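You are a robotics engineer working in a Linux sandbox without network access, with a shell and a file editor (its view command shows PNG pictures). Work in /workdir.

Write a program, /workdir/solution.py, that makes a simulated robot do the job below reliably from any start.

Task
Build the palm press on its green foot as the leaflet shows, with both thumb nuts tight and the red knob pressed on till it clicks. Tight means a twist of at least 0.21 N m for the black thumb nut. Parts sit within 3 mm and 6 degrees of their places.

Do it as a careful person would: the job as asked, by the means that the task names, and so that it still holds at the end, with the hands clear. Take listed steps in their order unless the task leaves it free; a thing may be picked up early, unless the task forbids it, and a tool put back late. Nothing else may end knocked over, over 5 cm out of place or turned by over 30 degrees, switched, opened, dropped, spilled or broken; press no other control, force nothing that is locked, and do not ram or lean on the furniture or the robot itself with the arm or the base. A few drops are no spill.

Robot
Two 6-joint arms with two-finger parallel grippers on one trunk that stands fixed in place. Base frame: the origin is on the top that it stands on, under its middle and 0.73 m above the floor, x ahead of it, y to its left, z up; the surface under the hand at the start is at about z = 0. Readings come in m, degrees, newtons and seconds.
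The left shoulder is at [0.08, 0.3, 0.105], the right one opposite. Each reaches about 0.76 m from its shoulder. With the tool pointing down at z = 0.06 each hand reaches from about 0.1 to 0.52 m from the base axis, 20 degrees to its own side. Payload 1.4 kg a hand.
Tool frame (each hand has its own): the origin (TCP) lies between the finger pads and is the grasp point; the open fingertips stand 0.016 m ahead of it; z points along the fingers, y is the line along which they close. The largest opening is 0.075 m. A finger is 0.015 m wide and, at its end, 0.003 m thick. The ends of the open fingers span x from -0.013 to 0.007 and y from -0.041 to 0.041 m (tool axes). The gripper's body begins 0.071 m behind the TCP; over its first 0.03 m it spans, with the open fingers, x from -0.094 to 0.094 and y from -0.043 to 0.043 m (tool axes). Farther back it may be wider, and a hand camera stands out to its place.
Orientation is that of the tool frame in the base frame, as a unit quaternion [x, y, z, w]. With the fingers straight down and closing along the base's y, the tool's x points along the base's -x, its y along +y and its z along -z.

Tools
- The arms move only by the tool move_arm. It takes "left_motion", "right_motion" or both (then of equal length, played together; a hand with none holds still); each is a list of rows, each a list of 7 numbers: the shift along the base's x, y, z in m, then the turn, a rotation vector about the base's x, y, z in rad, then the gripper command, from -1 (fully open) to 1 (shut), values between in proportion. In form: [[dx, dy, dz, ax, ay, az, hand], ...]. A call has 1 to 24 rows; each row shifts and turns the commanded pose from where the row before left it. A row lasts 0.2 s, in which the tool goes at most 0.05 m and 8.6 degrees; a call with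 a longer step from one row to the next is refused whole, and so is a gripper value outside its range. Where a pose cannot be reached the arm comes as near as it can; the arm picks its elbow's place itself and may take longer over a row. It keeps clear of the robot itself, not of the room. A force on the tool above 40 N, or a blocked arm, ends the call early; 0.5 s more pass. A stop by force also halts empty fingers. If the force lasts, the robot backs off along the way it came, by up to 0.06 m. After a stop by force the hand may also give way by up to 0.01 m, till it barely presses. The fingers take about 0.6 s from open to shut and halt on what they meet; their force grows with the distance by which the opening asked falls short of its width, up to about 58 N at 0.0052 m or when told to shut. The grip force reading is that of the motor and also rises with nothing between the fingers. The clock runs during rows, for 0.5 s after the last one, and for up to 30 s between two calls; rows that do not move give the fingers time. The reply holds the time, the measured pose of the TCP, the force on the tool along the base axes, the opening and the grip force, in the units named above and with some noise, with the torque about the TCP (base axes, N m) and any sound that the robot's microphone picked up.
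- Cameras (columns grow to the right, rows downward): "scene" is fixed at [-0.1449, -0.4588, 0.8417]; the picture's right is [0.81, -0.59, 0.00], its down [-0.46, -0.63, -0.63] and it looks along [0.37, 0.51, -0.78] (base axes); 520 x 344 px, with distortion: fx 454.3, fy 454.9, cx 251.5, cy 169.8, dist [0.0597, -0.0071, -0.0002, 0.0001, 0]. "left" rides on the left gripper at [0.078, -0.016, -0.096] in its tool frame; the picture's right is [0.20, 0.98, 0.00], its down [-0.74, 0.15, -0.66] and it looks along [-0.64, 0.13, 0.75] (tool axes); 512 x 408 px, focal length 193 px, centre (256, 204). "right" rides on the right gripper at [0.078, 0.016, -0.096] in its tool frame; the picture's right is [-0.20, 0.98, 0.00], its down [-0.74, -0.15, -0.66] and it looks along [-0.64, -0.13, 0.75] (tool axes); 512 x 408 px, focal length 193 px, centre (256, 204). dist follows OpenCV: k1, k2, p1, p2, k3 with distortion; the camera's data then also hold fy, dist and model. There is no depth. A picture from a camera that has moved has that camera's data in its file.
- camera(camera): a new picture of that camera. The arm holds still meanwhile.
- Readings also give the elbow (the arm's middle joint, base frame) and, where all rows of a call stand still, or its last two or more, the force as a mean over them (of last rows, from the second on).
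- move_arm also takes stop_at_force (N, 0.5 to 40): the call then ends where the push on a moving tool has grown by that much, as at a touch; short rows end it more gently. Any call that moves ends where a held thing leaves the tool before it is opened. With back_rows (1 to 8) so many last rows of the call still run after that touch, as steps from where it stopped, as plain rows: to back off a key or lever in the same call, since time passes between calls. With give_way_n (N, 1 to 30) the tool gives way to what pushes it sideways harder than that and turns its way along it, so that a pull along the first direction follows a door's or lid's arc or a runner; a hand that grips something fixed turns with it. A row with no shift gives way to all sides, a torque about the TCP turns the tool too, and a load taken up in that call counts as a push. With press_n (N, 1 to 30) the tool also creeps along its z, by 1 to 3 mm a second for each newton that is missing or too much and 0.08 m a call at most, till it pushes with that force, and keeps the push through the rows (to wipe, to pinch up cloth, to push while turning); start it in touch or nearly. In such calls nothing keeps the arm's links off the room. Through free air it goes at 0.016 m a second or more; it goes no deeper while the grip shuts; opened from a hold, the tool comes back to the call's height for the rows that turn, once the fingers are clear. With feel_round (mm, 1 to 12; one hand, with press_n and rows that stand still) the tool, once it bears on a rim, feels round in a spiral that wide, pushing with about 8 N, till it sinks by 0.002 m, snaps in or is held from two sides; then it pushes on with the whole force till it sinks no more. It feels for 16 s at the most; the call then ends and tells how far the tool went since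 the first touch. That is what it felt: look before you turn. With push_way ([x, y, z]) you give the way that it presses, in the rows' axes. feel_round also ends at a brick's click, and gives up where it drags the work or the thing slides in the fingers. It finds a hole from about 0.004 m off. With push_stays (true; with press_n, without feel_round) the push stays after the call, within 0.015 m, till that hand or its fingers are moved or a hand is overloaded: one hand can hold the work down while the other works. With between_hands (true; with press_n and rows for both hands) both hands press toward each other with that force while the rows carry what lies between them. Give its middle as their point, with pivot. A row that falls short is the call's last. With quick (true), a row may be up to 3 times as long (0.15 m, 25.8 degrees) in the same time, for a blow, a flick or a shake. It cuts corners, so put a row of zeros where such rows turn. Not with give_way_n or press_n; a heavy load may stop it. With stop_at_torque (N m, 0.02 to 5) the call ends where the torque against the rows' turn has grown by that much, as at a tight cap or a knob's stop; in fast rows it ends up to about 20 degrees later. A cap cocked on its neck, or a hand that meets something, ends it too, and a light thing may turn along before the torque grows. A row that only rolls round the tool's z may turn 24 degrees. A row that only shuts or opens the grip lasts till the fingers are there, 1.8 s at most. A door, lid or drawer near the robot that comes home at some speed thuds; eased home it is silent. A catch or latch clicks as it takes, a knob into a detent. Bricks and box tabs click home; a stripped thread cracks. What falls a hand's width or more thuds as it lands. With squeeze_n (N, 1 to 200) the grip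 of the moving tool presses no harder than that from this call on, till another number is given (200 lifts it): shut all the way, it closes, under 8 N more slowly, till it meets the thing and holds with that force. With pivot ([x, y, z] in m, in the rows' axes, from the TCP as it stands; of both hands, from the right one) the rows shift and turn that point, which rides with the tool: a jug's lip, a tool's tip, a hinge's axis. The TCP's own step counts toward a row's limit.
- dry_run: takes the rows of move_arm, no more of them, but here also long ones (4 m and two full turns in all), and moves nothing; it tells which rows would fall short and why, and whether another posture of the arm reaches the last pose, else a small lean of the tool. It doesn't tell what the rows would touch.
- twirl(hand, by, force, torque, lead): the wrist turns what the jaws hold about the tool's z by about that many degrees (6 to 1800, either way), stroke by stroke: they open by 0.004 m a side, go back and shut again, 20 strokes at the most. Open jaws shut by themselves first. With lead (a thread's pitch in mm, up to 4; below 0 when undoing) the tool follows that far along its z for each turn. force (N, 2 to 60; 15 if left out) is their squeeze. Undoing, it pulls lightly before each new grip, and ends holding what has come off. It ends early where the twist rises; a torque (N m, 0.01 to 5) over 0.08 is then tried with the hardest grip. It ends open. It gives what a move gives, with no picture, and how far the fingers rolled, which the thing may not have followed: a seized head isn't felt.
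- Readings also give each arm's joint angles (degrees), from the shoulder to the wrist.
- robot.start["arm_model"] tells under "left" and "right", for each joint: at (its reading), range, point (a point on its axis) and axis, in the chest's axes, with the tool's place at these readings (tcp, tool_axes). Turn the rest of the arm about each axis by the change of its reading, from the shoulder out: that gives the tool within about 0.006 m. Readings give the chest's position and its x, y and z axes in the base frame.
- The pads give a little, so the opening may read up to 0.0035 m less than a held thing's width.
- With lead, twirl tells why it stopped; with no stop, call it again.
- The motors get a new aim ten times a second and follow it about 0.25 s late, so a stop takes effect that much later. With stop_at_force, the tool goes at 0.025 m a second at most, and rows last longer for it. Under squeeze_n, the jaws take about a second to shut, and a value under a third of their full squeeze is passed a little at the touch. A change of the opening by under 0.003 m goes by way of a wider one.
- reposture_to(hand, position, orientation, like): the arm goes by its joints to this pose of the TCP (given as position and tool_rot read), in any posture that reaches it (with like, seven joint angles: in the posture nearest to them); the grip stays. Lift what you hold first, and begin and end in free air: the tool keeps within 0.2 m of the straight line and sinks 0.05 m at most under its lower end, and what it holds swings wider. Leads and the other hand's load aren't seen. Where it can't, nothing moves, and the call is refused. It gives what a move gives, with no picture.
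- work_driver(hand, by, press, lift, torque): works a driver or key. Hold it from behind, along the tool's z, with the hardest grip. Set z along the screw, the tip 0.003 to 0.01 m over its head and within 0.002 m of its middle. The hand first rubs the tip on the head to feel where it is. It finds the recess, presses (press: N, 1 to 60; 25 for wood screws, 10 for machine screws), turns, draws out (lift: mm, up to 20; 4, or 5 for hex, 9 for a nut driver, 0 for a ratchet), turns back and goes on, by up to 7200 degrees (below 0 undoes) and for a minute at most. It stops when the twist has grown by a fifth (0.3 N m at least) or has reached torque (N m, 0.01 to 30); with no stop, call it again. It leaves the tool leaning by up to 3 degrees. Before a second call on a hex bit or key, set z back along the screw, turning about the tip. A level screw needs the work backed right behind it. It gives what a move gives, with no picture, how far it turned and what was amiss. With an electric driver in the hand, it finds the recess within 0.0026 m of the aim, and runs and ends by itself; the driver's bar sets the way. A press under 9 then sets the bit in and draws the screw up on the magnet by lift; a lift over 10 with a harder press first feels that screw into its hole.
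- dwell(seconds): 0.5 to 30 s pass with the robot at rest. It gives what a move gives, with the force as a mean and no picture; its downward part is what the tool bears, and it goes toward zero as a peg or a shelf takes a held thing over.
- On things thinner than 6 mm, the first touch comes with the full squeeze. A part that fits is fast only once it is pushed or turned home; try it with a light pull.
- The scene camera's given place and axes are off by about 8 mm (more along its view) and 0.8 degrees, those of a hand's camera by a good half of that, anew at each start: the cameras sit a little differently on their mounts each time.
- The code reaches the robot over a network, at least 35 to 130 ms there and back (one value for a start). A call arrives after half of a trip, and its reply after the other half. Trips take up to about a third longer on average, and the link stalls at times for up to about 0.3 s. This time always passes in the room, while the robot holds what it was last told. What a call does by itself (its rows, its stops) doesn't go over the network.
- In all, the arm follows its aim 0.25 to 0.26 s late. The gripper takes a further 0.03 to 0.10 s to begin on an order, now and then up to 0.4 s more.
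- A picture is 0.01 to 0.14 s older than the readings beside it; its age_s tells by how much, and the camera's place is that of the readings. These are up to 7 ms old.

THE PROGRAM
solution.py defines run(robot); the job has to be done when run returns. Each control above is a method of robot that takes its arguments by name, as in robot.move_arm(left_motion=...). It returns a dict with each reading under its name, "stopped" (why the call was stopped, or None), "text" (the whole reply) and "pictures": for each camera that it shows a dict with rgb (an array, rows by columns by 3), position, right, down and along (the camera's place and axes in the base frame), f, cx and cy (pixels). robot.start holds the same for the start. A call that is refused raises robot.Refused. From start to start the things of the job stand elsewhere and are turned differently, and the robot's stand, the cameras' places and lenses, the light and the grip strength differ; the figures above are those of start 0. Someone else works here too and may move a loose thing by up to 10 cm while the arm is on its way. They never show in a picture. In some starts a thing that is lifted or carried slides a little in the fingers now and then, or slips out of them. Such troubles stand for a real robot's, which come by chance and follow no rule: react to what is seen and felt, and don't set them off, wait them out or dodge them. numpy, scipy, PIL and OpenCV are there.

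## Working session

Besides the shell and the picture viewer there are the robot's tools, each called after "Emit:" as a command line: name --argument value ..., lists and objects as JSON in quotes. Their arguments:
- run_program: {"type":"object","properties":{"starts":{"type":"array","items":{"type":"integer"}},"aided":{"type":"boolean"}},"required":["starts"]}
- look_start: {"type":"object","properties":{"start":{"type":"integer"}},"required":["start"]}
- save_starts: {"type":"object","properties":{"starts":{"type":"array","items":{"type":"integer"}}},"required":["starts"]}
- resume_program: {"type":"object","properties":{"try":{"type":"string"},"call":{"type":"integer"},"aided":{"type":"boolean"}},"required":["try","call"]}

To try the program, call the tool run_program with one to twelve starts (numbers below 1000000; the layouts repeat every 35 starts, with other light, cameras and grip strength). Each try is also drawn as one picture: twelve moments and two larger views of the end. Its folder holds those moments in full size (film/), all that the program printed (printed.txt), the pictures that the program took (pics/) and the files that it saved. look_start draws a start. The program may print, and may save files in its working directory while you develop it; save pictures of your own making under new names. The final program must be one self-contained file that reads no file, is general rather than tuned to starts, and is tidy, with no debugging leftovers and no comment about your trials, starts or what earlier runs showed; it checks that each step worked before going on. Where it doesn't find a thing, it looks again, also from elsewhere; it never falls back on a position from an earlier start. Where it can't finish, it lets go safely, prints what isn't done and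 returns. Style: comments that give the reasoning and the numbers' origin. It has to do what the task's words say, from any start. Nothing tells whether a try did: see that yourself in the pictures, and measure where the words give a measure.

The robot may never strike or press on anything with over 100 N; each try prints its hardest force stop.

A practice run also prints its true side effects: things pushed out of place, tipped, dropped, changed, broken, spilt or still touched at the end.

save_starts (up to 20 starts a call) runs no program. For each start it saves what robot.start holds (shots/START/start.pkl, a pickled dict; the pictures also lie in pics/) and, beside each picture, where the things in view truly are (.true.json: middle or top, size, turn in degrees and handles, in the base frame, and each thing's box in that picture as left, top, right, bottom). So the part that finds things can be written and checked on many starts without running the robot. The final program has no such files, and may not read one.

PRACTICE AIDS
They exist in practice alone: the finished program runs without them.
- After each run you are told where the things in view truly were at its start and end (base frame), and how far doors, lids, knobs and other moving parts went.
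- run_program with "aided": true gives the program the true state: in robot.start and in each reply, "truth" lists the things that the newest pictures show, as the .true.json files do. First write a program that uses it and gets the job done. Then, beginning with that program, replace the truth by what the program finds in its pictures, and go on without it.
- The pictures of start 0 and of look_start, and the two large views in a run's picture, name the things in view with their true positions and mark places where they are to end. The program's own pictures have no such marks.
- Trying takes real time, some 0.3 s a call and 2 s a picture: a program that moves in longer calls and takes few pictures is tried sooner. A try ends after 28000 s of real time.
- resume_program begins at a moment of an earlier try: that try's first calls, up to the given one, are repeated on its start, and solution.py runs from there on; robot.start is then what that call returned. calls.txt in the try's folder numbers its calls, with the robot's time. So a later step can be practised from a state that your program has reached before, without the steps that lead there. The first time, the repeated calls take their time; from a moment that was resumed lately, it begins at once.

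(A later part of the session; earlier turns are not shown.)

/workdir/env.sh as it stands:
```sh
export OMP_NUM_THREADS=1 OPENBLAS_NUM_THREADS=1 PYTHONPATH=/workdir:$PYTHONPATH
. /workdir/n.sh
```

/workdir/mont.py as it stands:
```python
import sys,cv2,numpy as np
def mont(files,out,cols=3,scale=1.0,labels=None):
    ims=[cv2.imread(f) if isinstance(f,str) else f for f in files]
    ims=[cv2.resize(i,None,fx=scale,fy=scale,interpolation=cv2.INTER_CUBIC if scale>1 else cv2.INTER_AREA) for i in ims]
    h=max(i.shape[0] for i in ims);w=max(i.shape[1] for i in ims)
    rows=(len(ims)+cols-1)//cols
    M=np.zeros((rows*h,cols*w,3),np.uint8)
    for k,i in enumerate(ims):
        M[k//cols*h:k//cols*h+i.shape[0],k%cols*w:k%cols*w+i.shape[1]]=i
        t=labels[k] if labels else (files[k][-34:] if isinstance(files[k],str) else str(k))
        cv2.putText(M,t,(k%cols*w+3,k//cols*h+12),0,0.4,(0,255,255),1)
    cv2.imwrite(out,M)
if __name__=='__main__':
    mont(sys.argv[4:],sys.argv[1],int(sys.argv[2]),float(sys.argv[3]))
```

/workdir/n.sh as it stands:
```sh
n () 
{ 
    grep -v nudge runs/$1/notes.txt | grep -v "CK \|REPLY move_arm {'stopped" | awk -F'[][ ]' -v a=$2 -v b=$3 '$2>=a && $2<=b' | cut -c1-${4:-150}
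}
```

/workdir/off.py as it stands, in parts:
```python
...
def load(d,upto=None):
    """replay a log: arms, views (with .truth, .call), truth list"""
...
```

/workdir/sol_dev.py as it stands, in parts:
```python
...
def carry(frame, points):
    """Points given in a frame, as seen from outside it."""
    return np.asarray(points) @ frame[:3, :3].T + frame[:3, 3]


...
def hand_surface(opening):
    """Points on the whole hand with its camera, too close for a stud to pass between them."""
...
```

```bash
cd /workdir; cut -c1-140 runs/033_start79/notes.txt
```

```text
[1 492s] rest [0.0721, 0.1081, 0.0523] [-0.1, 0.9, -5.9] [-0.27, -0.08, 0.01] 0.036 [([0.076, 0.14, 0.033], 2)]
[2 494s] rest [0.0723, 0.1079, 0.0525] [-0.2, 1.0, -5.1] [-0.3, -0.1, 0.02] 0.036 [([0.076, 0.14, 0.033], 2)]
[3 497s] rest [0.0723, 0.1079, 0.0528] [0.1, 0.1, -5.4] [-0.25, -0.09, 0.02] 0.036 [([0.076, 0.14, 0.033], 3)]
[4 498s] row [0.0725, 0.108, 0.0627] [-1.3, 0.6, -10.4] [-0.29, -0.18, -0.13] 0.036 [([0.076, 0.14, 0.038], 8)]
[5 499s] row [0.0737, 0.1065, 0.086] [0.6, 0.2, -3.8] [-0.09, -0.01, 0.0] 0.036 [([0.076, 0.136, 0.051], 20)]
[6 500s] row [0.0741, 0.106, 0.1039] [-0.1, -2.9, -5.4] [-0.32, -0.04, -0.01] 0.036 [([0.077, 0.132, 0.062], 29)]
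[7 500s] row [0.0746, 0.1041, 0.1272] [-0.4, -3.0, -3.9] [-0.11, -0.02, 0.02] 0.036 [([0.078, 0.13, 0.084], 31)]
[8 502s] row [0.0751, 0.1093, 0.1547] [-1.1, -3.2, -3.2] [-0.06, -0.02, 0.0] 0.036 [([0.078, 0.138, 0.113], 28)]
[9 502s] row [0.075, 0.1127, 0.1752] [-0.3, -3.5, -3.5] [-0.04, -0.02, 0.01] 0.036 [([0.078, 0.142, 0.134], 27)]
[10 503s] row [0.0892, 0.1032, 0.1678] [0.0, 5.0, -0.6] [-0.14, 0.02, -0.04] 0.036 [([0.093, 0.131, 0.125], 29)]
[11 504s] row [0.104, 0.0977, 0.1708] [1.1, 4.3, 0.8] [-0.12, 0.06, -0.03] 0.036 [([0.107, 0.127, 0.129], 29)]
[12 505s] row [0.1168, 0.092, 0.17] [0.8, 4.4, -0.2] [-0.09, -0.02, -0.04] 0.036 [([0.12, 0.121, 0.128], 29)]
[13 506s] row [0.1302, 0.087, 0.1696] [0.5, 3.5, 0.3] [-0.07, 0.04, -0.01] 0.036 [([0.134, 0.116, 0.128], 29)]
[14 506s] row [0.1448, 0.0802, 0.1704] [2.1, 3.9, -0.1] [-0.08, 0.01, -0.02] 0.036 [([0.148, 0.11, 0.129], 29)]
[15 507s] row [0.1569, 0.0722, 0.1699] [1.4, 4.6, -0.2] [-0.09, 0.01, -0.08] 0.036 [([0.16, 0.102, 0.129], 29)]
[16 508s] row [0.1695, 0.0654, 0.1705] [1.7, 3.9, -0.2] [-0.1, 0.01, -0.06] 0.036 [([0.173, 0.096, 0.13], 29)]
[17 509s] row [0.1825, 0.0576, 0.1704] [1.9, 4.3, -0.2] [-0.09, 0.05, -0.06] 0.036 [([0.187, 0.088, 0.13], 29)]
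[18 510s] row [0.1921, 0.0485, 0.1709] [1.3, 3.9, 0.5] [-0.11, 0.02, -0.06] 0.036 [([0.196, 0.079, 0.131], 29)]
[19 510s] row [0.2024, 0.0404, 0.1705] [1.3, 3.7, 0.3] [-0.1, 0.04, -0.03] 0.036 [([0.206, 0.072, 0.131], 28)]
[20 511s] row [0.2077, 0.0343, 0.1713] [0.7, 3.0, 1.2] [-0.02, 0.02, 0.03] 0.036 [([0.21, 0.067, 0.133], 27)]
[21 512s] row [0.2105, 0.0292, 0.171] [-0.9, 4.1, 0.5] [0.02, 0.09, 0.25] 0.036 [([0.211, 0.063, 0.134], 26)]
[22 513s] row [0.2108, 0.0282, 0.1694] [-2.0, 3.2, 1.7] [0.14, 0.11, 0.23] 0.036 [([0.211, 0.063, 0.133], 25)]
[23 513s] row [0.2108, 0.0283, 0.1693] [-0.6, 2.4, 2.8] [0.13, 0.05, 0.24] 0.036 [([0.211, 0.063, 0.133], 25)]
[24 516s] rest [0.2108, 0.0282, 0.1691] [-2.3, 3.4, 2.5] [0.13, 0.09, 0.2] 0.036 [([0.211, 0.063, 0.133], 25)]
[25 518s] rest [0.2109, 0.0282, 0.169] [-1.2, 3.8, 2.1] [0.1, 0.09, 0.2] 0.036 [([0.211, 0.063, 0.133], 25)]
[26 521s] rest [0.2109, 0.0282, 0.169] [-2.3, 3.6, 1.6] [0.08, 0.1, 0.24] 0.036 [([0.211, 0.063, 0.133], 25)]
[26 521s] END real 475.730 cpu 0.762
```

```bash
cd /workdir && . ./env.sh; cat t11.py | cut -c1-230 | head -40
```

```text
from off import *
free,edge=pickle.load(open('tmp/dry.pkl','rb'))
def surf(corners,sp=8*MM):
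    for axis in range(3):
        a,b=np.moveaxis(corners,axis,0); n=int(norm(b-a).max()/sp)+2; corners=np.linspace(a,b,n,axis=axis)
    o=np.ones(corners.shape[:3],bool); o[1:-1,1:-1,1:-1]=False; return corners[o]
H=np.vstack([surf(p) for p in hand_pieces(0.044)+[box_corners((70, 102), (-38, 6), (-127, -90)),box_corners((-15, 70), (-22, 22), (-122, -105))]])
base=np.array([.06,.3,.105])
def seg(P,a,b):
    t=np.clip((P-a)@(b-a)/((b-a)@(b-a)),0,1); return norm(P-a-t[:,None]*(b-a))
opts=chain(base*(1,-1,1),PARKED*(-1,1,1,1,-1,-1))[1]
def feats(T):
    P=carry(T,H); q=unchain(base,T); pts=chain(base,q)[1]
    def cyl(P,c,h): return np.hypot(norm(P[:,:2]-c),np.maximum(P[:,2]-h,0)).min()
    fore=np.linspace(pts[2],pts[3],20); wr=np.linspace(pts[3],pts[4],6); up=np.linspace(pts[1],pts[2],20)
    return [cyl(P,(0,0),1),cyl(P,(0,0),.03),cyl(P,(.06,.3),.11),cyl(P,(.06,.3),.02),cyl(P,(.06,-.3),.11),cyl(P,(.06,-.3),.02),
      seg(P,pts[1],pts[2]).min(),seg(P,opts[1],opts[2]).min(),cyl(fore,(0,0),1),cyl(wr,(0,0),1),cyl(up,(0,0),1),
      seg(np.vstack([P,wr]),opts[2],opts[3]).min(),seg(wr,pts[1],pts[2]).min()]
names='mast mastlow own ownlow oth othlow ownup othup fore wrist up othfore wrup'.split()
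B=np.array([feats(e[0]) for e in edge])/MM; L=np.array([feats(e[2]) for e in edge])/MM; F=np.array([feats(t) for t in free])/MM
pickle.dump((B,L,F),open('tmp/keep.pkl','wb'))
print(len(B),len(F))
for i,n in enumerate(names): print(n,np.percentile(F[:,i],[0,.3,1,3,10]).round())
for w in (1,3,10):
  th=np.percentile(F,.3,axis=0)
  def cost(th): return w*(~(B<th).any(1)).mean()+(F<th).any(1).mean()
  for it in range(4):
    for i in range(len(th)):
        c=[(cost(np.r_[th[:i],v,th[i+1:]]),v) for v in range(0,140,2)]; th[i]=min(c)[1]
  print(w,dict(zip(names,th)),'missed',(~(B<th).any(1)).mean(),'lost',(F<th).any(1).mean())
```

```bash
cd /workdir && . ./env.sh && python3 - <<'E' 2>&1 | tail -45
from off import *
free,edge=pickle.load(open('tmp/dry.pkl','rb'))
H=hand_surface(0.044); H=H[H[:,0]<.01]
P=np.vstack([carry(T,H) for T in list(free)+[e[2] for e in edge]]); x=abs(P[:,0]-.06); y=abs(abs(P[:,1])-.3); z=P[:,2]
print(len(free),len(edge))
for lo,hi in((0,.03),(.033,.06),(.06,.1)):
    m=(z>lo)&(z<hi); print('z',lo,hi,'least |y| per |x| bin of 10mm:',[int(1000*y[m&(x>=a)&(x<a+.01)].min(initial=.999)) for a in np.arange(0,.13,.01)])
E
```

```text
12276 1067
z 0 0.03 least |y| per |x| bin of 10mm: [117, 112, 108, 101, 79, 52, 0, 0, 0, 0, 0, 0, 0]
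z 0.033 0.06 least |y| per |x| bin of 10mm: [98, 98, 98, 58, 52, 42, 0, 0, 0, 0, 0, 0, 0]
z 0.06 0.1 least |y| per |x| bin of 10mm: [52, 59, 61, 51, 41, 0, 0, 0, 0, 0, 0, 0, 0]
```

```bash
cd /workdir && . ./env.sh && n 032_start76 369 570 165 | grep -vE "nudge|travel|PRINT|homed|hover \[" | head -40; n 032_start76 905 990 165 | grep -E "grasp|held|tap|measure"; python3 mont.py tmp/a.png 6 0.6 $(ls runs/032_start76/dbg/*nut* | awk -F/ '$4>"370"' | head -12)
```

```text
[369 558s] sighted nut [0.466 0.089 0.007] 1.000 0.334 0.353
[369 558s] grasp nut 0.400 right [ 0.  0. 15.] -30.000 True
[377 578s] measure nut [-0.9  1.2  0. ] 0.216 [([0.464, 0.099, 0.01], 25)]
[377 578s] TROUBLE the nut is not where it was expected
[395 608s] sighted nut [0.465 0.091 0.007] 1.000 0.350 0.423
[395 608s] grasp nut 0.316 left [ 0.  0. 15.] -30.000 True
[401 622s] measure nut [1.1 1.2 0. ] 0.197 [([0.464, 0.099, 0.01], 25)]
[401 622s] TROUBLE the nut is not where it was expected
[417 649s] sighted nut [0.465 0.091 0.007] 1.000 0.374 0.448
[417 649s] grasp ram 0.974 left [-0.  0. 86.] -20.000 [ 0.135 -0.07  -0.001]
[423 670s] measure ram [-0.4 -0.5 -0. ] 0.409 [([0.349, 0.135, 0.051], 0)]
[428 677s] gripped ram 26.600 59.600
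[430 679s] held ram [ 0.3 -0.5  0.2 -0.3  0.1 -0. ] 0.443 [([0.348, 0.136, 0.079], 0)]
[432 682s] FORCED DROP ram [0.319 0.062 0.141]
[433 683s] REPLY move_arm {'heard': 'thud'}
[433 683s] TROUBLE forced drop
[449 705s] sighted ram [ 0.465 -0.206  0.011] 0.099 0.215 0.345
[449 705s] grasp nut 0.613 left [ 0.  0. 18.] -40.000 True
[455 719s] measure nut [ 0.1 -0.2  0.1] 0.219 [([0.464, 0.099, 0.01], 25)]
[455 719s] TROUBLE the nut is not where it was expected
[470 744s] sighted nut [0.465 0.092 0.007] 1.000 0.381 0.422
[470 744s] grasp nut 0.585 left [-0.  0. 18.] -30.000 True
[477 758s] measure nut [ 2.3 -1.2  0. ] 0.223 [([0.464, 0.099, 0.01], 25)]
[486 771s] gripped nut 28.800 59.600
[488 772s] held nut [-0.9 -0.  -0.   0.   0.1  0. ] 0.243 [([0.463, 0.098, 0.04], 20)]
[491 777s] held nut [ 0.2 -0.  -0.   0.  -0.1  0. ] 0.240 [([0.282, 0.056, 0.15], 21)]
[493 779s] held nut [ 0.1  0.  -0.   0.   0.1 -0. ] 0.209 [([0.283, 0.057, 0.14], 21)]
[493 779s] receiver [0.468 0.175 0.094]
[501 790s] tap nut 0 0.484 [-2.5, 1.8, 3.1]
[505 795s] tap nut 1 0.358 [-0.9, 1.1, 3.6]
[509 801s] tap nut 2 0.541 [-2.1, 1.9, 2.1]
[511 802s] held nut [-0.2 -0.   0.   0.  -0.  -0. ] 0.208 [([0.281, 0.061, 0.139], 20)]
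[511 802s] receiver [0.081 0.269 0.001]
[522 817s] tap nut 3 0.351 [-1.7, 0.9, 3.5]
[530 828s] tap nut 4 0.544 [-2.7, 2.2, 2.3]
[542 843s] tap nut 5 0.389 [-2.0, 2.0, 4.2]
[544 845s] held nut [ 0.1  0.   0.   0.  -0.1  0. ] 0.212 [([0.281, 0.059, 0.138], 20)]
[544 845s] receiver [-0.201  0.188  0.177]
[553 857s] tap nut 6 0.617 [-2.2, 1.6, 1.9]
[561 867s] tap nut 7 0.937 [-1.9, 1.5, 1.8]
[908 1314s] tap nut 8 -0.407 [-2.3, 3.6, 4.9]
[914 1322s] held nut [ 0.2 -0.  -0.1  0.   0.   0. ] 0.198 [([0.464, 0.102, 0.02], 16)]
[920 1329s] measure nut [-0.3  1.  -0. ] 0.249 [([0.464, 0.102, 0.009], 15)]
[920 1329s] grasp nut 0.544 left [ 0.  0. 15.] -30.000 True
[925 1333s] measure nut [-0.1 -0.1  0. ] 0.263 [([0.464, 0.102, 0.009], 15)]
[933 1343s] held nut [-0.1 -0.1 -0.   0.   0.   0. ] 0.229 [([0.464, 0.101, 0.039], 15)]
[936 1348s] held nut [-0.3 -0.   0.1  0.  -0.1  0. ] 0.141 [([0.281, 0.059, 0.151], 15)]
[942 1357s] held nut [-1.9 -0.1  0.9  0.   0.3  0. ] 0.173 [([0.463, 0.103, 0.023], 14)]
[948 1364s] measure nut [-0.2  0.1  0. ] 0.258 [([0.464, 0.102, 0.009], 15)]
[948 1364s] grasp nut 0.538 left [ 0.  0. 15.] -30.000 True
[953 1368s] measure nut [1.  1.3 0. ] 0.266 [([0.464, 0.102, 0.009], 15)]
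[959 1375s] held nut [-1.1 -0.  -0.3 -0.   0.2  0. ] 0.243 [([0.463, 0.104, 0.039], 16)]
[962 1381s] held nut [ 0.  -0.   0.  -0.  -0.1  0. ] 0.221 [([0.28, 0.058, 0.148], 16)]
[964 1382s] held nut [ 2.6 -0.  -1.8 -0.   0.5 -0. ] 0.197 [([0.281, 0.058, 0.139], 16)]
[972 1393s] tap nut 0 5.465 [-0.3, 1.5, 0.2]
[977 1398s] measure nut [1.  0.7 0.1] 0.447 [([0.28, 0.06, 0.124], 0)]
[977 1398s] grasp spring 0.977 right [-0.  0. 19.] -20.000 True
[985 1408s] measure spring [ 0.2  1.  -0. ] 0.226 [([0.167, 0.079, 0.008], 0)]
[990 1415s] held spring [-2.3 -0.1 -0.3  0.   0.3  0. ] 0.367 [([0.166, 0.079, 0.038], 0)]
```

View /workdir/tmp/a.png

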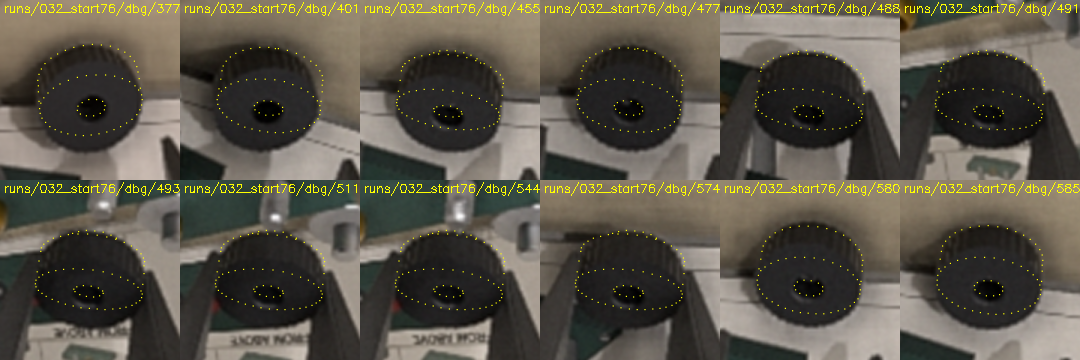

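```bash
cd /workdir && . ./env.sh && cat env.sh && cat build.py && wc -l src/*.py
```

```text
export OMP_NUM_THREADS=1 OPENBLAS_NUM_THREADS=1 PYTHONPATH=/workdir:$PYTHONPATH
. /workdir/n.sh
import sys,glob
mode=sys.argv[1]
s=''.join(open(f).read() for f in sorted(glob.glob('/workdir/src/*.py')))
if mode=='final':
    open('/workdir/solution.py','w').write('\n'.join(l for l in s.split('\n') if '#DBG' not in l).rstrip()+'\n')
else:
    s+=''.join(open(f).read() for f in sys.argv[2:])+open('/workdir/dev.py').read()
    open('/workdir/sol_dev.py','w').write(s)
    if mode=='dev': open('/workdir/solution.py','w').write(s)
   101 src/a_geometry.py
   287 src/b_shapes.py
   218 src/c_arm.py
   339 src/d_vision.py
   188 src/e_calibration.py
   192 src/f_search.py
   220 src/g_motion.py
   226 src/h_grasp.py
   470 src/i_job.py
  2241 total
```

```bash
cd /workdir && cat src/i_job.py
```

```text
# ---------------------------------------------------------------- the job

# Joint angles of the left arm; the right one mirrors them. The lookouts together show the
# whole bench from above, with the arm high up and well inside the bench's edges.
RAISED = DEG * np.array([0, -15, 97, 80, 0, 0])
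PARKED = DEG * np.array([3, -38, 100, 45, 0, 0])
LOOKOUTS = DEG * np.array([
    (-15, -15, 97, 80, 0, 0), (-40, -15, 97, 84, 0, -60), (3, 0, 82, 84, 0, -40),
    (-10, -15, 97, 84, 20, -75), (-10, -25, 105, 84, 20, -110), (-38, -22, 103, 84, -20, 40),
    (-30, 0, 82, 84, 0, 75), (-15, -25, 105, 84, -20, 110), (10, -15, 97, 84, -20, 110),
    (10, -15, 97, 84, -20, 40)])
# How freely a fit may move a part whose place is known but for the calibration's last errors.
KNOWN = [0.8 * MM, 0.8 * MM, 0.5 * MM, 0.1 * DEG, 0.1 * DEG, 0.2 * DEG]

# The leaflet's steps: the part, and how far along the foot its seat lies.
STEPS = [("die", 0), ("sleeve", -0.05), ("sleeve", 0.05), ("bridge", 0), ("nut", -0.05),
         ("nut", 0.05), ("spring", 0), ("ram", 0), ("knob", 0)]
RECEIVERS = {"nut": "bridge", "spring": "bridge", "ram": "bridge", "knob": "ram"}  # else the foot
THREAD_PITCH, NUT_DOWN = 1.25 * MM, 109 * MM  # M8; the height of the bridge's top
# Joint friction alone reads as a twist of up to 0.12 N m. A squeeze of 15 N slips at about
# 0.23 N m, so it runs a nut down without harm. Tight is the task's 0.21, that friction and a margin.
SEATED_TWIST, TIGHT_TWIST, RUNNING_SQUEEZE, FULL_SQUEEZE = 0.17, 0.4, 15, 200


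def above(part, tool, gap):
    """The tool's pose, raised till the fingertips are by a gap higher than the part."""
    return raised(tool, part.top + gap + 16 * MM - tool[2, 3])


def settled(part, frame):
    """The pose that a part tips into when it is let go on the bench."""
    tilt = np.arccos(np.clip(frame[2, 2], -1, 1))
    change = min((DEG * rest - tilt for rest in LOOKS[part.kind][1]), key=abs)
    axis = np.cross(UP, frame[:3, 2])
    return part.resting(carry(frame, part.height / 2 * UP) * (1, 1, 0),
                        turn(change * axis / (norm(axis) + 1e-9)) @ frame[:3, :3])


def lose(part, why, *hints):
    """Mark a part as missing; returns the failure that tells of it."""
    part.hints, part.fitted = [part.frame, *hints], False
    part.frame = part.step_done = None
    return Failed(f"the {part.kind} {why}")


class Job:
    """The two arms at work on the bench, one at a time while the other is parked."""

    def __init__(self, robot):
        self.arms = [Arm(robot, name) for name in ("left", "right")]
        self.bench = None

    def park(self):
        parked = self.arm.mirrored(PARKED)
        if abs(self.arm.aim - parked).max() > 5 * DEG:
            travel(self.bench, self.arm, self.arm.tool_for(parked))

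    def use(self, arm):
        if arm is not self.arm:
            self.park()
            self.arm = arm

    # ------------------------------------------------------------ looking

    def look_out(self, lookouts):
        views = []
        for arm in self.arms:
            for joints in arm.mirrored(lookouts):
                drive(arm, [joints], rest=2)
                views.append(arm.look())
            drive(arm, [arm.mirrored(PARKED)])
            measure_bench_colour(arm, views[-len(lookouts):])
        return views

    def look_at_foot(self, foot, earlier):
        """Views of the foot in new postures, high up and short of the leaflet behind it."""
        def surely_clear(arm, joints):
            tool = arm.tool_for(joints)
            front = carry(tool, hand_surface(WIDEST))[:, 0].max()
            return (front < max(foot.place[0] + 0.06, 0.44) and tool[0, 3] > 0.14
                    and arm.side * tool[1, 3] > -0.14)

        views = []
        for arm in self.arms:
            used = [view.posture[0] for view in earlier if view.arm is arm]
            for joints in viewpoints(arm, foot.place + 0.03 * UP, 7, surely_clear, used):
                path = route(arm, [arm.goal, arm.tool_for(joints)], 0.17)
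                if arm.can_follow(path):
                    drive(arm, path, rest=2, learn=True)
                    views.append(arm.look())
            drive(arm, route(arm, [arm.goal, arm.tool_for(arm.mirrored(PARKED))], 0.17))
        return views

    def survey(self):
        """Look over the bench, calibrate the arms on the foot, and find the parts."""
        for arm in self.arms:
            arm.send(arm.rows_through([arm.joints + DEG * np.array([0, -10, 0, 3, 0, 0]), RAISED]))
            arm.restate_aim(arm.mirrored(LOOKOUTS[0]))
        views = self.look_out(LOOKOUTS)
        foot = spot_foot(views)
        if foot is None:
            views += self.look_out(LOOKOUTS * (1, 1, 1, 0.9, 0, -1))
            foot = spot_foot(views)
        if foot is None:
            raise Hopeless("the green foot is nowhere in sight")
        close = []
        for _ in range(3):
            close += self.look_at_foot(foot, close)
            agreeing = calibrate(self.arms, views + close, foot)
            note('calibrated', agreeing, foot.frame[:2])  #DBG
            if min(agreeing) >= 7:  # six numbers from each view, for 30 unknowns
                break
        else:
            raise Hopeless("the views of the foot do not agree with one another")
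        self.bench = Bench(views + close, foot)
        self.bench.find_missing(views + close, fallen=False)

    def search(self):
        """Look for the missing parts from nearby: first where they may be, then all over."""
        bench, views = self.bench, []
        spots = [np.array([x, bench.foot.place[1] + y, 0]) for x in (0.1, 0.27, 0.44)
                 for y in (-0.36, -0.14, 0.08, 0.3)]
        for part in bench.missing():
            hint = (part.hints or [bench.foot.frame])[0][:3, 3] * (1, 1, 0)
            spots = sorted([hint, *spots], key=lambda spot, hint=hint: norm(spot - hint))
            while part.frame is None:
                if not spots:
                    raise Hopeless(f"the {part.kind} is nowhere to be seen")
                views += self.look_at(spots.pop(0) + 0.02 * UP)
                bench.find_missing(views, fallen=True)

    def look_at(self, spot):
        """Some views of a spot, by the handier arm if that has a safe way to them."""
        def allowed(arm, joints):
            eye = (arm.tool_for(joints) @ arm.given_mount)[:3, 3]
            past = spot + 0.03 * (eye - spot) / norm(eye - spot)
            return (not any(thing.hides(past[None], eye)[0] for thing in self.bench.things())
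                    and clearance(self.bench, arm, joints) > 0.025)

        views = []
        for arm in sorted(self.arms, key=lambda arm: abs(norm(spot - arm.base) - 0.33)):
            for joints in viewpoints(arm, spot, 3, allowed, lowest=0.14):
                self.use(arm)
                set_opening(arm, WIDEST, 1)
                way = find_way(self.bench, arm, arm.tool_for(joints))
                if way:
                    drive(arm, way, rest=2)
                    views.append(arm.look())
            if len(views) > 1:
                break
        return views

    def check_resting(self, part):
        """Measure a part that should be resting before the hand; returns how far off it is."""
        view = self.arm.look()
        find = locate_tumbled if part.tumbled else locate_resting
        frame, met = find(part, [view], 10 * MM, self.bench.things(part))
        note('measure', part.kind, ((frame - part.frame)[:3, 3] / MM).round(1), met, debug_view(view, Thing(part.kind, frame)))  #DBG
        if met < part.least_met:
            raise lose(part, "is not where it was expected")
        expected, part.frame = Thing(part.kind, part.frame), frame
        if expected.frame[:3, 2] @ frame[:3, 2] < 0:
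            raise Failed(f"the {part.kind} lies the other way up")
        return norm(part.middle - expected.middle)

    def check_held(self):
        """Measure the part in the fingers; returns the view."""
        arm, part = self.arm, self.arm.held
        part.frame, view = arm.tool @ arm.in_hand, arm.look()
        frame, met = locate_held(part, view, arm.tool, self.bench.things(part))
        note('held', part.kind, (step_between(part.frame, frame) / ([MM] * 3 + [DEG] * 3)).round(1), met, debug_view(view, Thing(part.kind, frame)))  #DBG
        # The fingers' width vouches for the part, so fewer of its edges need to be met.
        if not arm.grips(arm.grasp.hold.width) or met < 0.7 * part.least_met:
            raise Failed(f"the {part.kind} is not seen in the fingers")
        part.frame, arm.in_hand = frame, inverse(arm.tool) @ frame
        return view

    # ------------------------------------------------------------ handling

    def pick(self, grasp):
        arm, part, (planned, width) = self.arm, grasp.part, grasp.hold
        part.frame = grasp.lift
        tool = part.frame @ inverse(planned)
        arm.barred.append(arm.joints_for(tool))
        set_opening(arm, width + SPARE, 1, squeeze_n=FULL_SQUEEZE)
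        travel(self.bench, arm, above(part, tool, 0.02), rest=2, learn=True)
        if self.check_resting(part) > 6 * MM:
            raise Failed(f"the {part.kind} has moved")
        tool = part.frame @ inverse(planned)
        glide(arm, above(part, tool, 6 * MM), 0.04, rest=2, learn=True)
        glide(arm, tool, rest=2, learn=True)
        home_in(arm, PAD, carry(tool, PAD), 0.7 * MM)
        # The fingers will centre and square the part along their y; the other errors stay.
        off = step_between(pose(PAD), inverse(arm.tool) @ tool @ pose(PAD)) * (1, 0, 1, 0, 1, 0)
        arm.in_hand = pose(PAD) @ step(off) @ pose(-PAD) @ planned
        set_opening(arm, 0, 4)
        note('gripped', part.kind, arm.opening / MM, arm.reply[arm.name + '_finger_force'])  #DBG
        if not arm.grips(width):
            raise lose(part, "was missed by the fingers")
        arm.grasp = grasp._replace(lift=part.frame)
        glide(arm, raised(arm.goal, 0.03), 0.06, rest=1)
        self.check_held()
        off = step_between(pose(PAD), arm.in_hand @ inverse(planned) @ pose(PAD))
        if norm(off[:3]) > 8 * MM or norm(off[3:]) > 8 * DEG:
            raise Failed(f"the {part.kind} has slid in the fingers")
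        arm.barred.pop()

    def carry_to(self, frame):
        """Carry the held part to a pose in free air, and see how it then lies in the fingers."""
        travel(self.bench, self.arm, frame @ inverse(self.arm.in_hand), rest=1)
        self.check_held()

    def let_go(self, frame):
        """Open and draw back; returns how far the part is then seen from this pose."""
        arm, part = self.arm, self.arm.held
        opening, arm.grasp, part.frame = arm.grasp.hold.width + RELEASE, None, frame
        drive(arm, [arm.joints])  # a strained arm would jump as the fingers open
        set_opening(arm, opening)
        glide(arm, above(part, arm.goal, 0.02), rest=1)
        return self.check_resting(part)

    def set_down(self, frame):
        arm = self.arm
        self.carry_to(raised(frame, 15 * MM))
        glide(arm, raised(frame, 4 * MM) @ inverse(arm.in_hand), 0.02, rest=2, learn=True)
        glide(arm, raised(frame, -MM) @ inverse(arm.in_hand), 0.01, rest=1)
        self.let_go(settled(arm.held, frame))

    def short_of(self, seat):
        """How far the held part is still above its seat."""
        return (self.arm.tool @ self.arm.in_hand - seat)[2, 3]

    def start_in(self, seat):
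        """Bring the held part to its seat and start it there; returns the seat as it is seen.

        The part is dipped 6 mm by the shoulder alone. If it stays up on the rim, which the soft
        arm feels as a few newtons, it is lifted and dipped again a little to the side.
        """
        arm, part, bench = self.arm, self.arm.held, self.bench
        sizes = HANDLING[part.kind]
        depth, rise = sizes.entry - sizes.home, sizes.approach - sizes.home
        started = (5 if part.kind == "knob" else 3) * MM  # under the knob the spring gives too
        receiver = next(thing for thing in bench.things()
                        if thing.kind == RECEIVERS.get(part.kind, "foot"))
        self.carry_to(raised(seat, rise + 10 * MM))
        for attempt in range(9):
            if attempt % 3 == 0:
                glide(arm, raised(seat, rise) @ inverse(arm.in_hand), 0.02, rest=2,
                      learn=attempt == 0)
                if attempt == 0: checkpoint(self, 'hover', part.kind, seat)  #DBG
                sighted = Thing(receiver.kind, receiver.frame)
                refine(sighted, [self.check_held()], KNOWN, bench.things(receiver),
                       pose(sighted.middle))
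                note('receiver', (sighted.frame - receiver.frame)[:3, 3] / MM)  #DBG
                seen = sighted.frame @ inverse(receiver.frame) @ seat
            tip = arm.in_hand[:3, 3]
            if attempt % 3 == 0 and part.kind == "ram":  # it has to pass through the spring first
                home_in(arm, tip, seen[:3, 3] + rise * UP, MM)
            sink = point_slopes(arm, arm.joints, tip)[:, 1]
            aside = turn(2.4 * attempt * UP)[0] * 0.5 * MM * np.sqrt(attempt)  # a sunflower spiral
            hover = pose(depth * UP + aside + 4 * MM * sink / sink[2]) @ seen
            glide(arm, hover @ inverse(arm.in_hand), 0.03, rest=2, learn=attempt == 0)
            home_in(arm, tip, hover[:3, 3], 0.4 * MM)
            note('hover', (arm.tool @ arm.in_hand - seen)[:3, 3] / MM, turn_of(arm.tool @ arm.in_hand @ inverse(seen)) / DEG)  #DBG
            drive(arm, [arm.joints - np.eye(6)[1] * down * MM / sink[2] for down in range(2, 11, 2)],
                  rest=1)
            note('tap', part.kind, attempt, (depth - self.short_of(seen)) / MM, arm.reply[arm.name + '_wrist_force'])  #DBG
            if self.short_of(seen) < depth - started:
                return seen
        raise Failed(f"the {part.kind} does not go in")

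    def press_on(self, seat):
        """Press the knob ever harder till it clicks, which takes about 5 N."""
        arm = self.arm
        for force in range(3, 19, 3):
            below = raised(seat, self.short_of(seat) - 2 * MM)
            drive(arm, [arm.joints_for(below @ inverse(arm.in_hand))], rest=1, push=force)
            note('press', force, self.short_of(seat) / MM, arm.reply[arm.name + '_wrist_force'], arm.heard)  #DBG
            if "snap" in arm.heard or "click" in arm.heard:
                glide(arm, raised(seat, -MM) @ inverse(arm.in_hand), 0.04, rest=1)
                return
        raise Failed("the knob has not clicked")

    def slide_home(self, seat):
        """Lower a started part; if it binds, push a little. A spring would then leap off."""
        arm, part = self.arm, self.arm.held
        for push in [0] if part.wire else [0, 4, 8]:
            glide(arm, raised(seat, -MM) @ inverse(arm.in_hand), 0.04, rest=1, push=push)
            note('home', part.kind, push, self.short_of(seat) / MM, arm.reply[arm.name + '_wrist_force'])  #DBG
            if self.short_of(seat) < 2.5 * MM:
                return
        self.check_held()
        if self.short_of(seat) > 4 * MM:
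            raise Failed(f"the {part.kind} sticks above its seat")

    def put_in(self, seat):
        arm, part = self.arm, self.arm.held
        arm.barred.append(arm.joints_for(seat @ inverse(arm.in_hand)))
        arm.heard = ""
        finish = self.press_on if part.kind == "knob" else self.slide_home
        finish(self.start_in(seat))
        if self.let_go(seat) > 4.5 * MM:
            part.frame = seat
            raise lose(part, "does not seem to sit right")

    def screw(self, nut):
        """Run a nut down in long strokes with a light grip. Before it can seat, which would
        twist it out of that grip, go on with the hardest one in small steps till it is tight.
        """
        width, begun_at = HANDLING["nut"].width, nut.place[2]
        arm, stroke = choose_stroke(self.bench, self.arms, nut, begun_at - NUT_DOWN)
        if len(stroke) < 5:
            raise Hopeless("there is no room to turn the nut")
        note('stroke', arm.name, len(stroke), np.arccos(-stroke[0][2, 2]) / DEG)  #DBG

        def path(tools, lower=0.0):
            return [arm.joints_for(raised(tool, nut.place[2] - begun_at - lower)) for tool in tools]

        self.use(arm)
        set_opening(arm, width + SPARE, 1)
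        travel(self.bench, arm, above(nut, stroke[0], 0.01))
        glide(arm, stroke[0], 0.04, rest=2, learn=True)
        turns, twist, per_row = 0, 0, STROKE_STEP / (2 * np.pi)
        while twist < TIGHT_TWIST and turns < 9:
            turns_left = (nut.place[2] - NUT_DOWN) / THREAD_PITCH
            running = twist < SEATED_TWIST and turns_left > 0.25 + len(stroke) * per_row
            set_opening(arm, 0, 1 if running else 4,
                        squeeze_n=RUNNING_SQUEEZE if running else FULL_SQUEEZE)
            if not arm.grips(width):
                raise lose(nut, "was missed by the fingers")
            twists = []  #DBG
            done = 1
            while done < len(stroke) and twist < (SEATED_TWIST if running else TIGHT_TWIST):
                rows = len(stroke) // 2 if running else 2 if twist < SEATED_TWIST else 1
                tools, done = stroke[done:done + rows], done + rows
                # For its first turn the nut is pressed down a little, so that the thread takes.
                drive(arm, path(tools, 1.5 * MM * (turns < 1)), rest=int(not running))
                turns += len(tools) * per_row
                nut.frame[2, 3] = max(begun_at - turns * THREAD_PITCH, NUT_DOWN)
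                twist = arm.reply[arm.name + "_torque"][2]
                twists.append(twist)  #DBG
            note('turned', turns, twists, arm.opening / MM, arm.reply[arm.name + '_finger_force'], (arm.tool - arm.goal)[:3, 3] / MM)  #DBG
            drive(arm, [arm.joints])
            set_opening(arm, width + SPARE, 1 if running else 2)
            if twist < TIGHT_TWIST:
                drive(arm, path(stroke[:done][::-1]))
        glide(arm, above(nut, arm.goal, 0.02))
        arm.restate_aim(arm.target)  # so many rows add up to an error of about half a degree
        if twist < TIGHT_TWIST or nut.place[2] > NUT_DOWN + THREAD_PITCH:
            raise Failed("the nut has not come down tight on the bridge")

    # ------------------------------------------------------------ the steps

    def plan(self, kind, seat):
        """The next grasp, and whether it leads right onto the seat. Before the press has grown,
        parts that it would shut in are moved away.
        """
        bench = self.bench
        for part in bench.loose():
            if (part.kind in RECEIVERS and kind not in RECEIVERS
                    and norm(part.place - bench.foot.place) < 0.15
                    and press_would_hide(bench, self.arms, part)):
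                grasp = grasp_for_stopover(bench, self.arms, part)
                if grasp.merit:
                    return grasp, False
        parts = [part for part in bench.loose() if part.kind == kind]
        return next_grasp(bench, self.arms, parts, seat)

    def bring(self, kind, seat):
        """Make one move toward getting a part of this kind onto its seat."""
        while True:
            grasp, direct = self.plan(kind, seat)
            note('grasp', grasp.part.kind, grasp.merit, grasp.arm.name, carry(inverse(grasp.hold.in_hand), PAD) / MM, np.arctan2(grasp.hold.in_hand[0, 2], -grasp.hold.in_hand[2, 2]) / DEG, direct or grasp.put[:3, 3])  #DBG
            self.use(grasp.arm)
            if all(guard_allows(grasp.arm, frame @ inverse(grasp.hold.in_hand))
                   for frame in (grasp.lift, grasp.put)):
                break
        self.pick(grasp)
        (self.put_in if direct else self.set_down)(grasp.put)

    def advance(self, kind, along):
        """Take one of the leaflet's steps a move further, or finish it."""
        seat = self.bench.foot.frame @ pose([along, 0, HANDLING[kind].home])
        for part in self.bench.parts:
            off = part.place - seat[:3, 3]  # a nut may be partly run down already
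            if part.kind == kind and part.upright and norm(off[:2]) < 5 * MM and (
                    -9 * MM < off[2] < 3.5 * MM):
                part.frame, part.fitted = raised(seat, off[2] * (off[2] < -MM)), True
                if kind == "nut":
                    checkpoint(self, 'screw', along)  #DBG
                    self.screw(part)
                part.step_done = kind, along
                for arm in self.arms:
                    arm.barred.clear()
                checkpoint(self, 'done', kind, along)  #DBG
                return
        self.bring(kind, seat)

    def recover(self):
        """After a mishap: free the hand, and put what it still holds back where it was."""
        arm, grasp = self.arm, self.arm.grasp
        arm.trims *= 0  # they may have been learnt against an obstacle
        if grasp:
            set_opening(arm, 0)  # gives empty fingers the time to shut
            if not arm.grips(grasp.hold.width):
                grasp.part.frame, arm.grasp = arm.tool @ arm.in_hand, None
                print(lose(grasp.part, "has slipped out of the fingers", grasp.put))
        spring = next(part for part in self.bench.parts if part.kind == "spring")
        if (grasp and spring.fitted and ("ram", 0) in self.steps_left()
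                and norm(arm.tool[:2, 3] - spring.place[:2]) < 0.1):
            print(lose(spring, "stands loose and may have been knocked"))
        if not arm.held and arm.grip == 1:
            set_opening(arm, arm.opening + RELEASE)
        if arm.tool[2, 3] < 0.25:
            glide(arm, raised(arm.tool, 0.02 if arm.held else 0.04))
        arm.restate_aim(arm.target)
        checkpoint(self, 'trouble')  #DBG
        if arm.held:
            self.set_down(grasp.lift)

    def steps_left(self):
        done = [part.step_done for part in self.bench.parts] if self.bench else []
        return [each for each in STEPS if each not in done]

    def build(self):
        """Always work on the first step that is not done, recovering from each mishap."""
        troubled, tries = False, collections.Counter()
        checkpoint(self, 'surveyed')  #DBG
        while self.steps_left():
            first = self.steps_left()[0]
            tries[first] += 1
            if tries[first] > 20:
                raise Hopeless("too many tries have failed")
            try:
                if troubled:
                    self.recover()
                    troubled = False
                self.search()
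                self.advance(*self.steps_left()[0])
            except (Failed, self.arm.robot.Refused) as mishap:
                troubled = True
                print(mishap)
                note('TROUBLE', mishap)  #DBG

    def leave(self):
        """End with the hands empty and clear of the work."""
        for attempt in range(3):
            with contextlib.suppress(Failed, self.arm.robot.Refused):
                if attempt or self.arm.grip == 1:
                    self.recover()
                self.park()
                return
        print(f"The {self.arm.name} arm could not be parked.")


def run(robot):
    job = Job(robot)
    try:
        job.survey()
        job.build()
        print("The press is built, both nuts are tight and the knob has clicked.")
    except (Hopeless, Failed, robot.Refused) as why:
        print(f"Stopped, as {why}. Not fitted: {', '.join(kind for kind, _ in job.steps_left())}.")
    if job.bench:
        job.leave()
    if not job.steps_left():
        for _ in range(3):  # the spring may go on quivering for a minute after it is let go
            robot.dwell(seconds=30)
```

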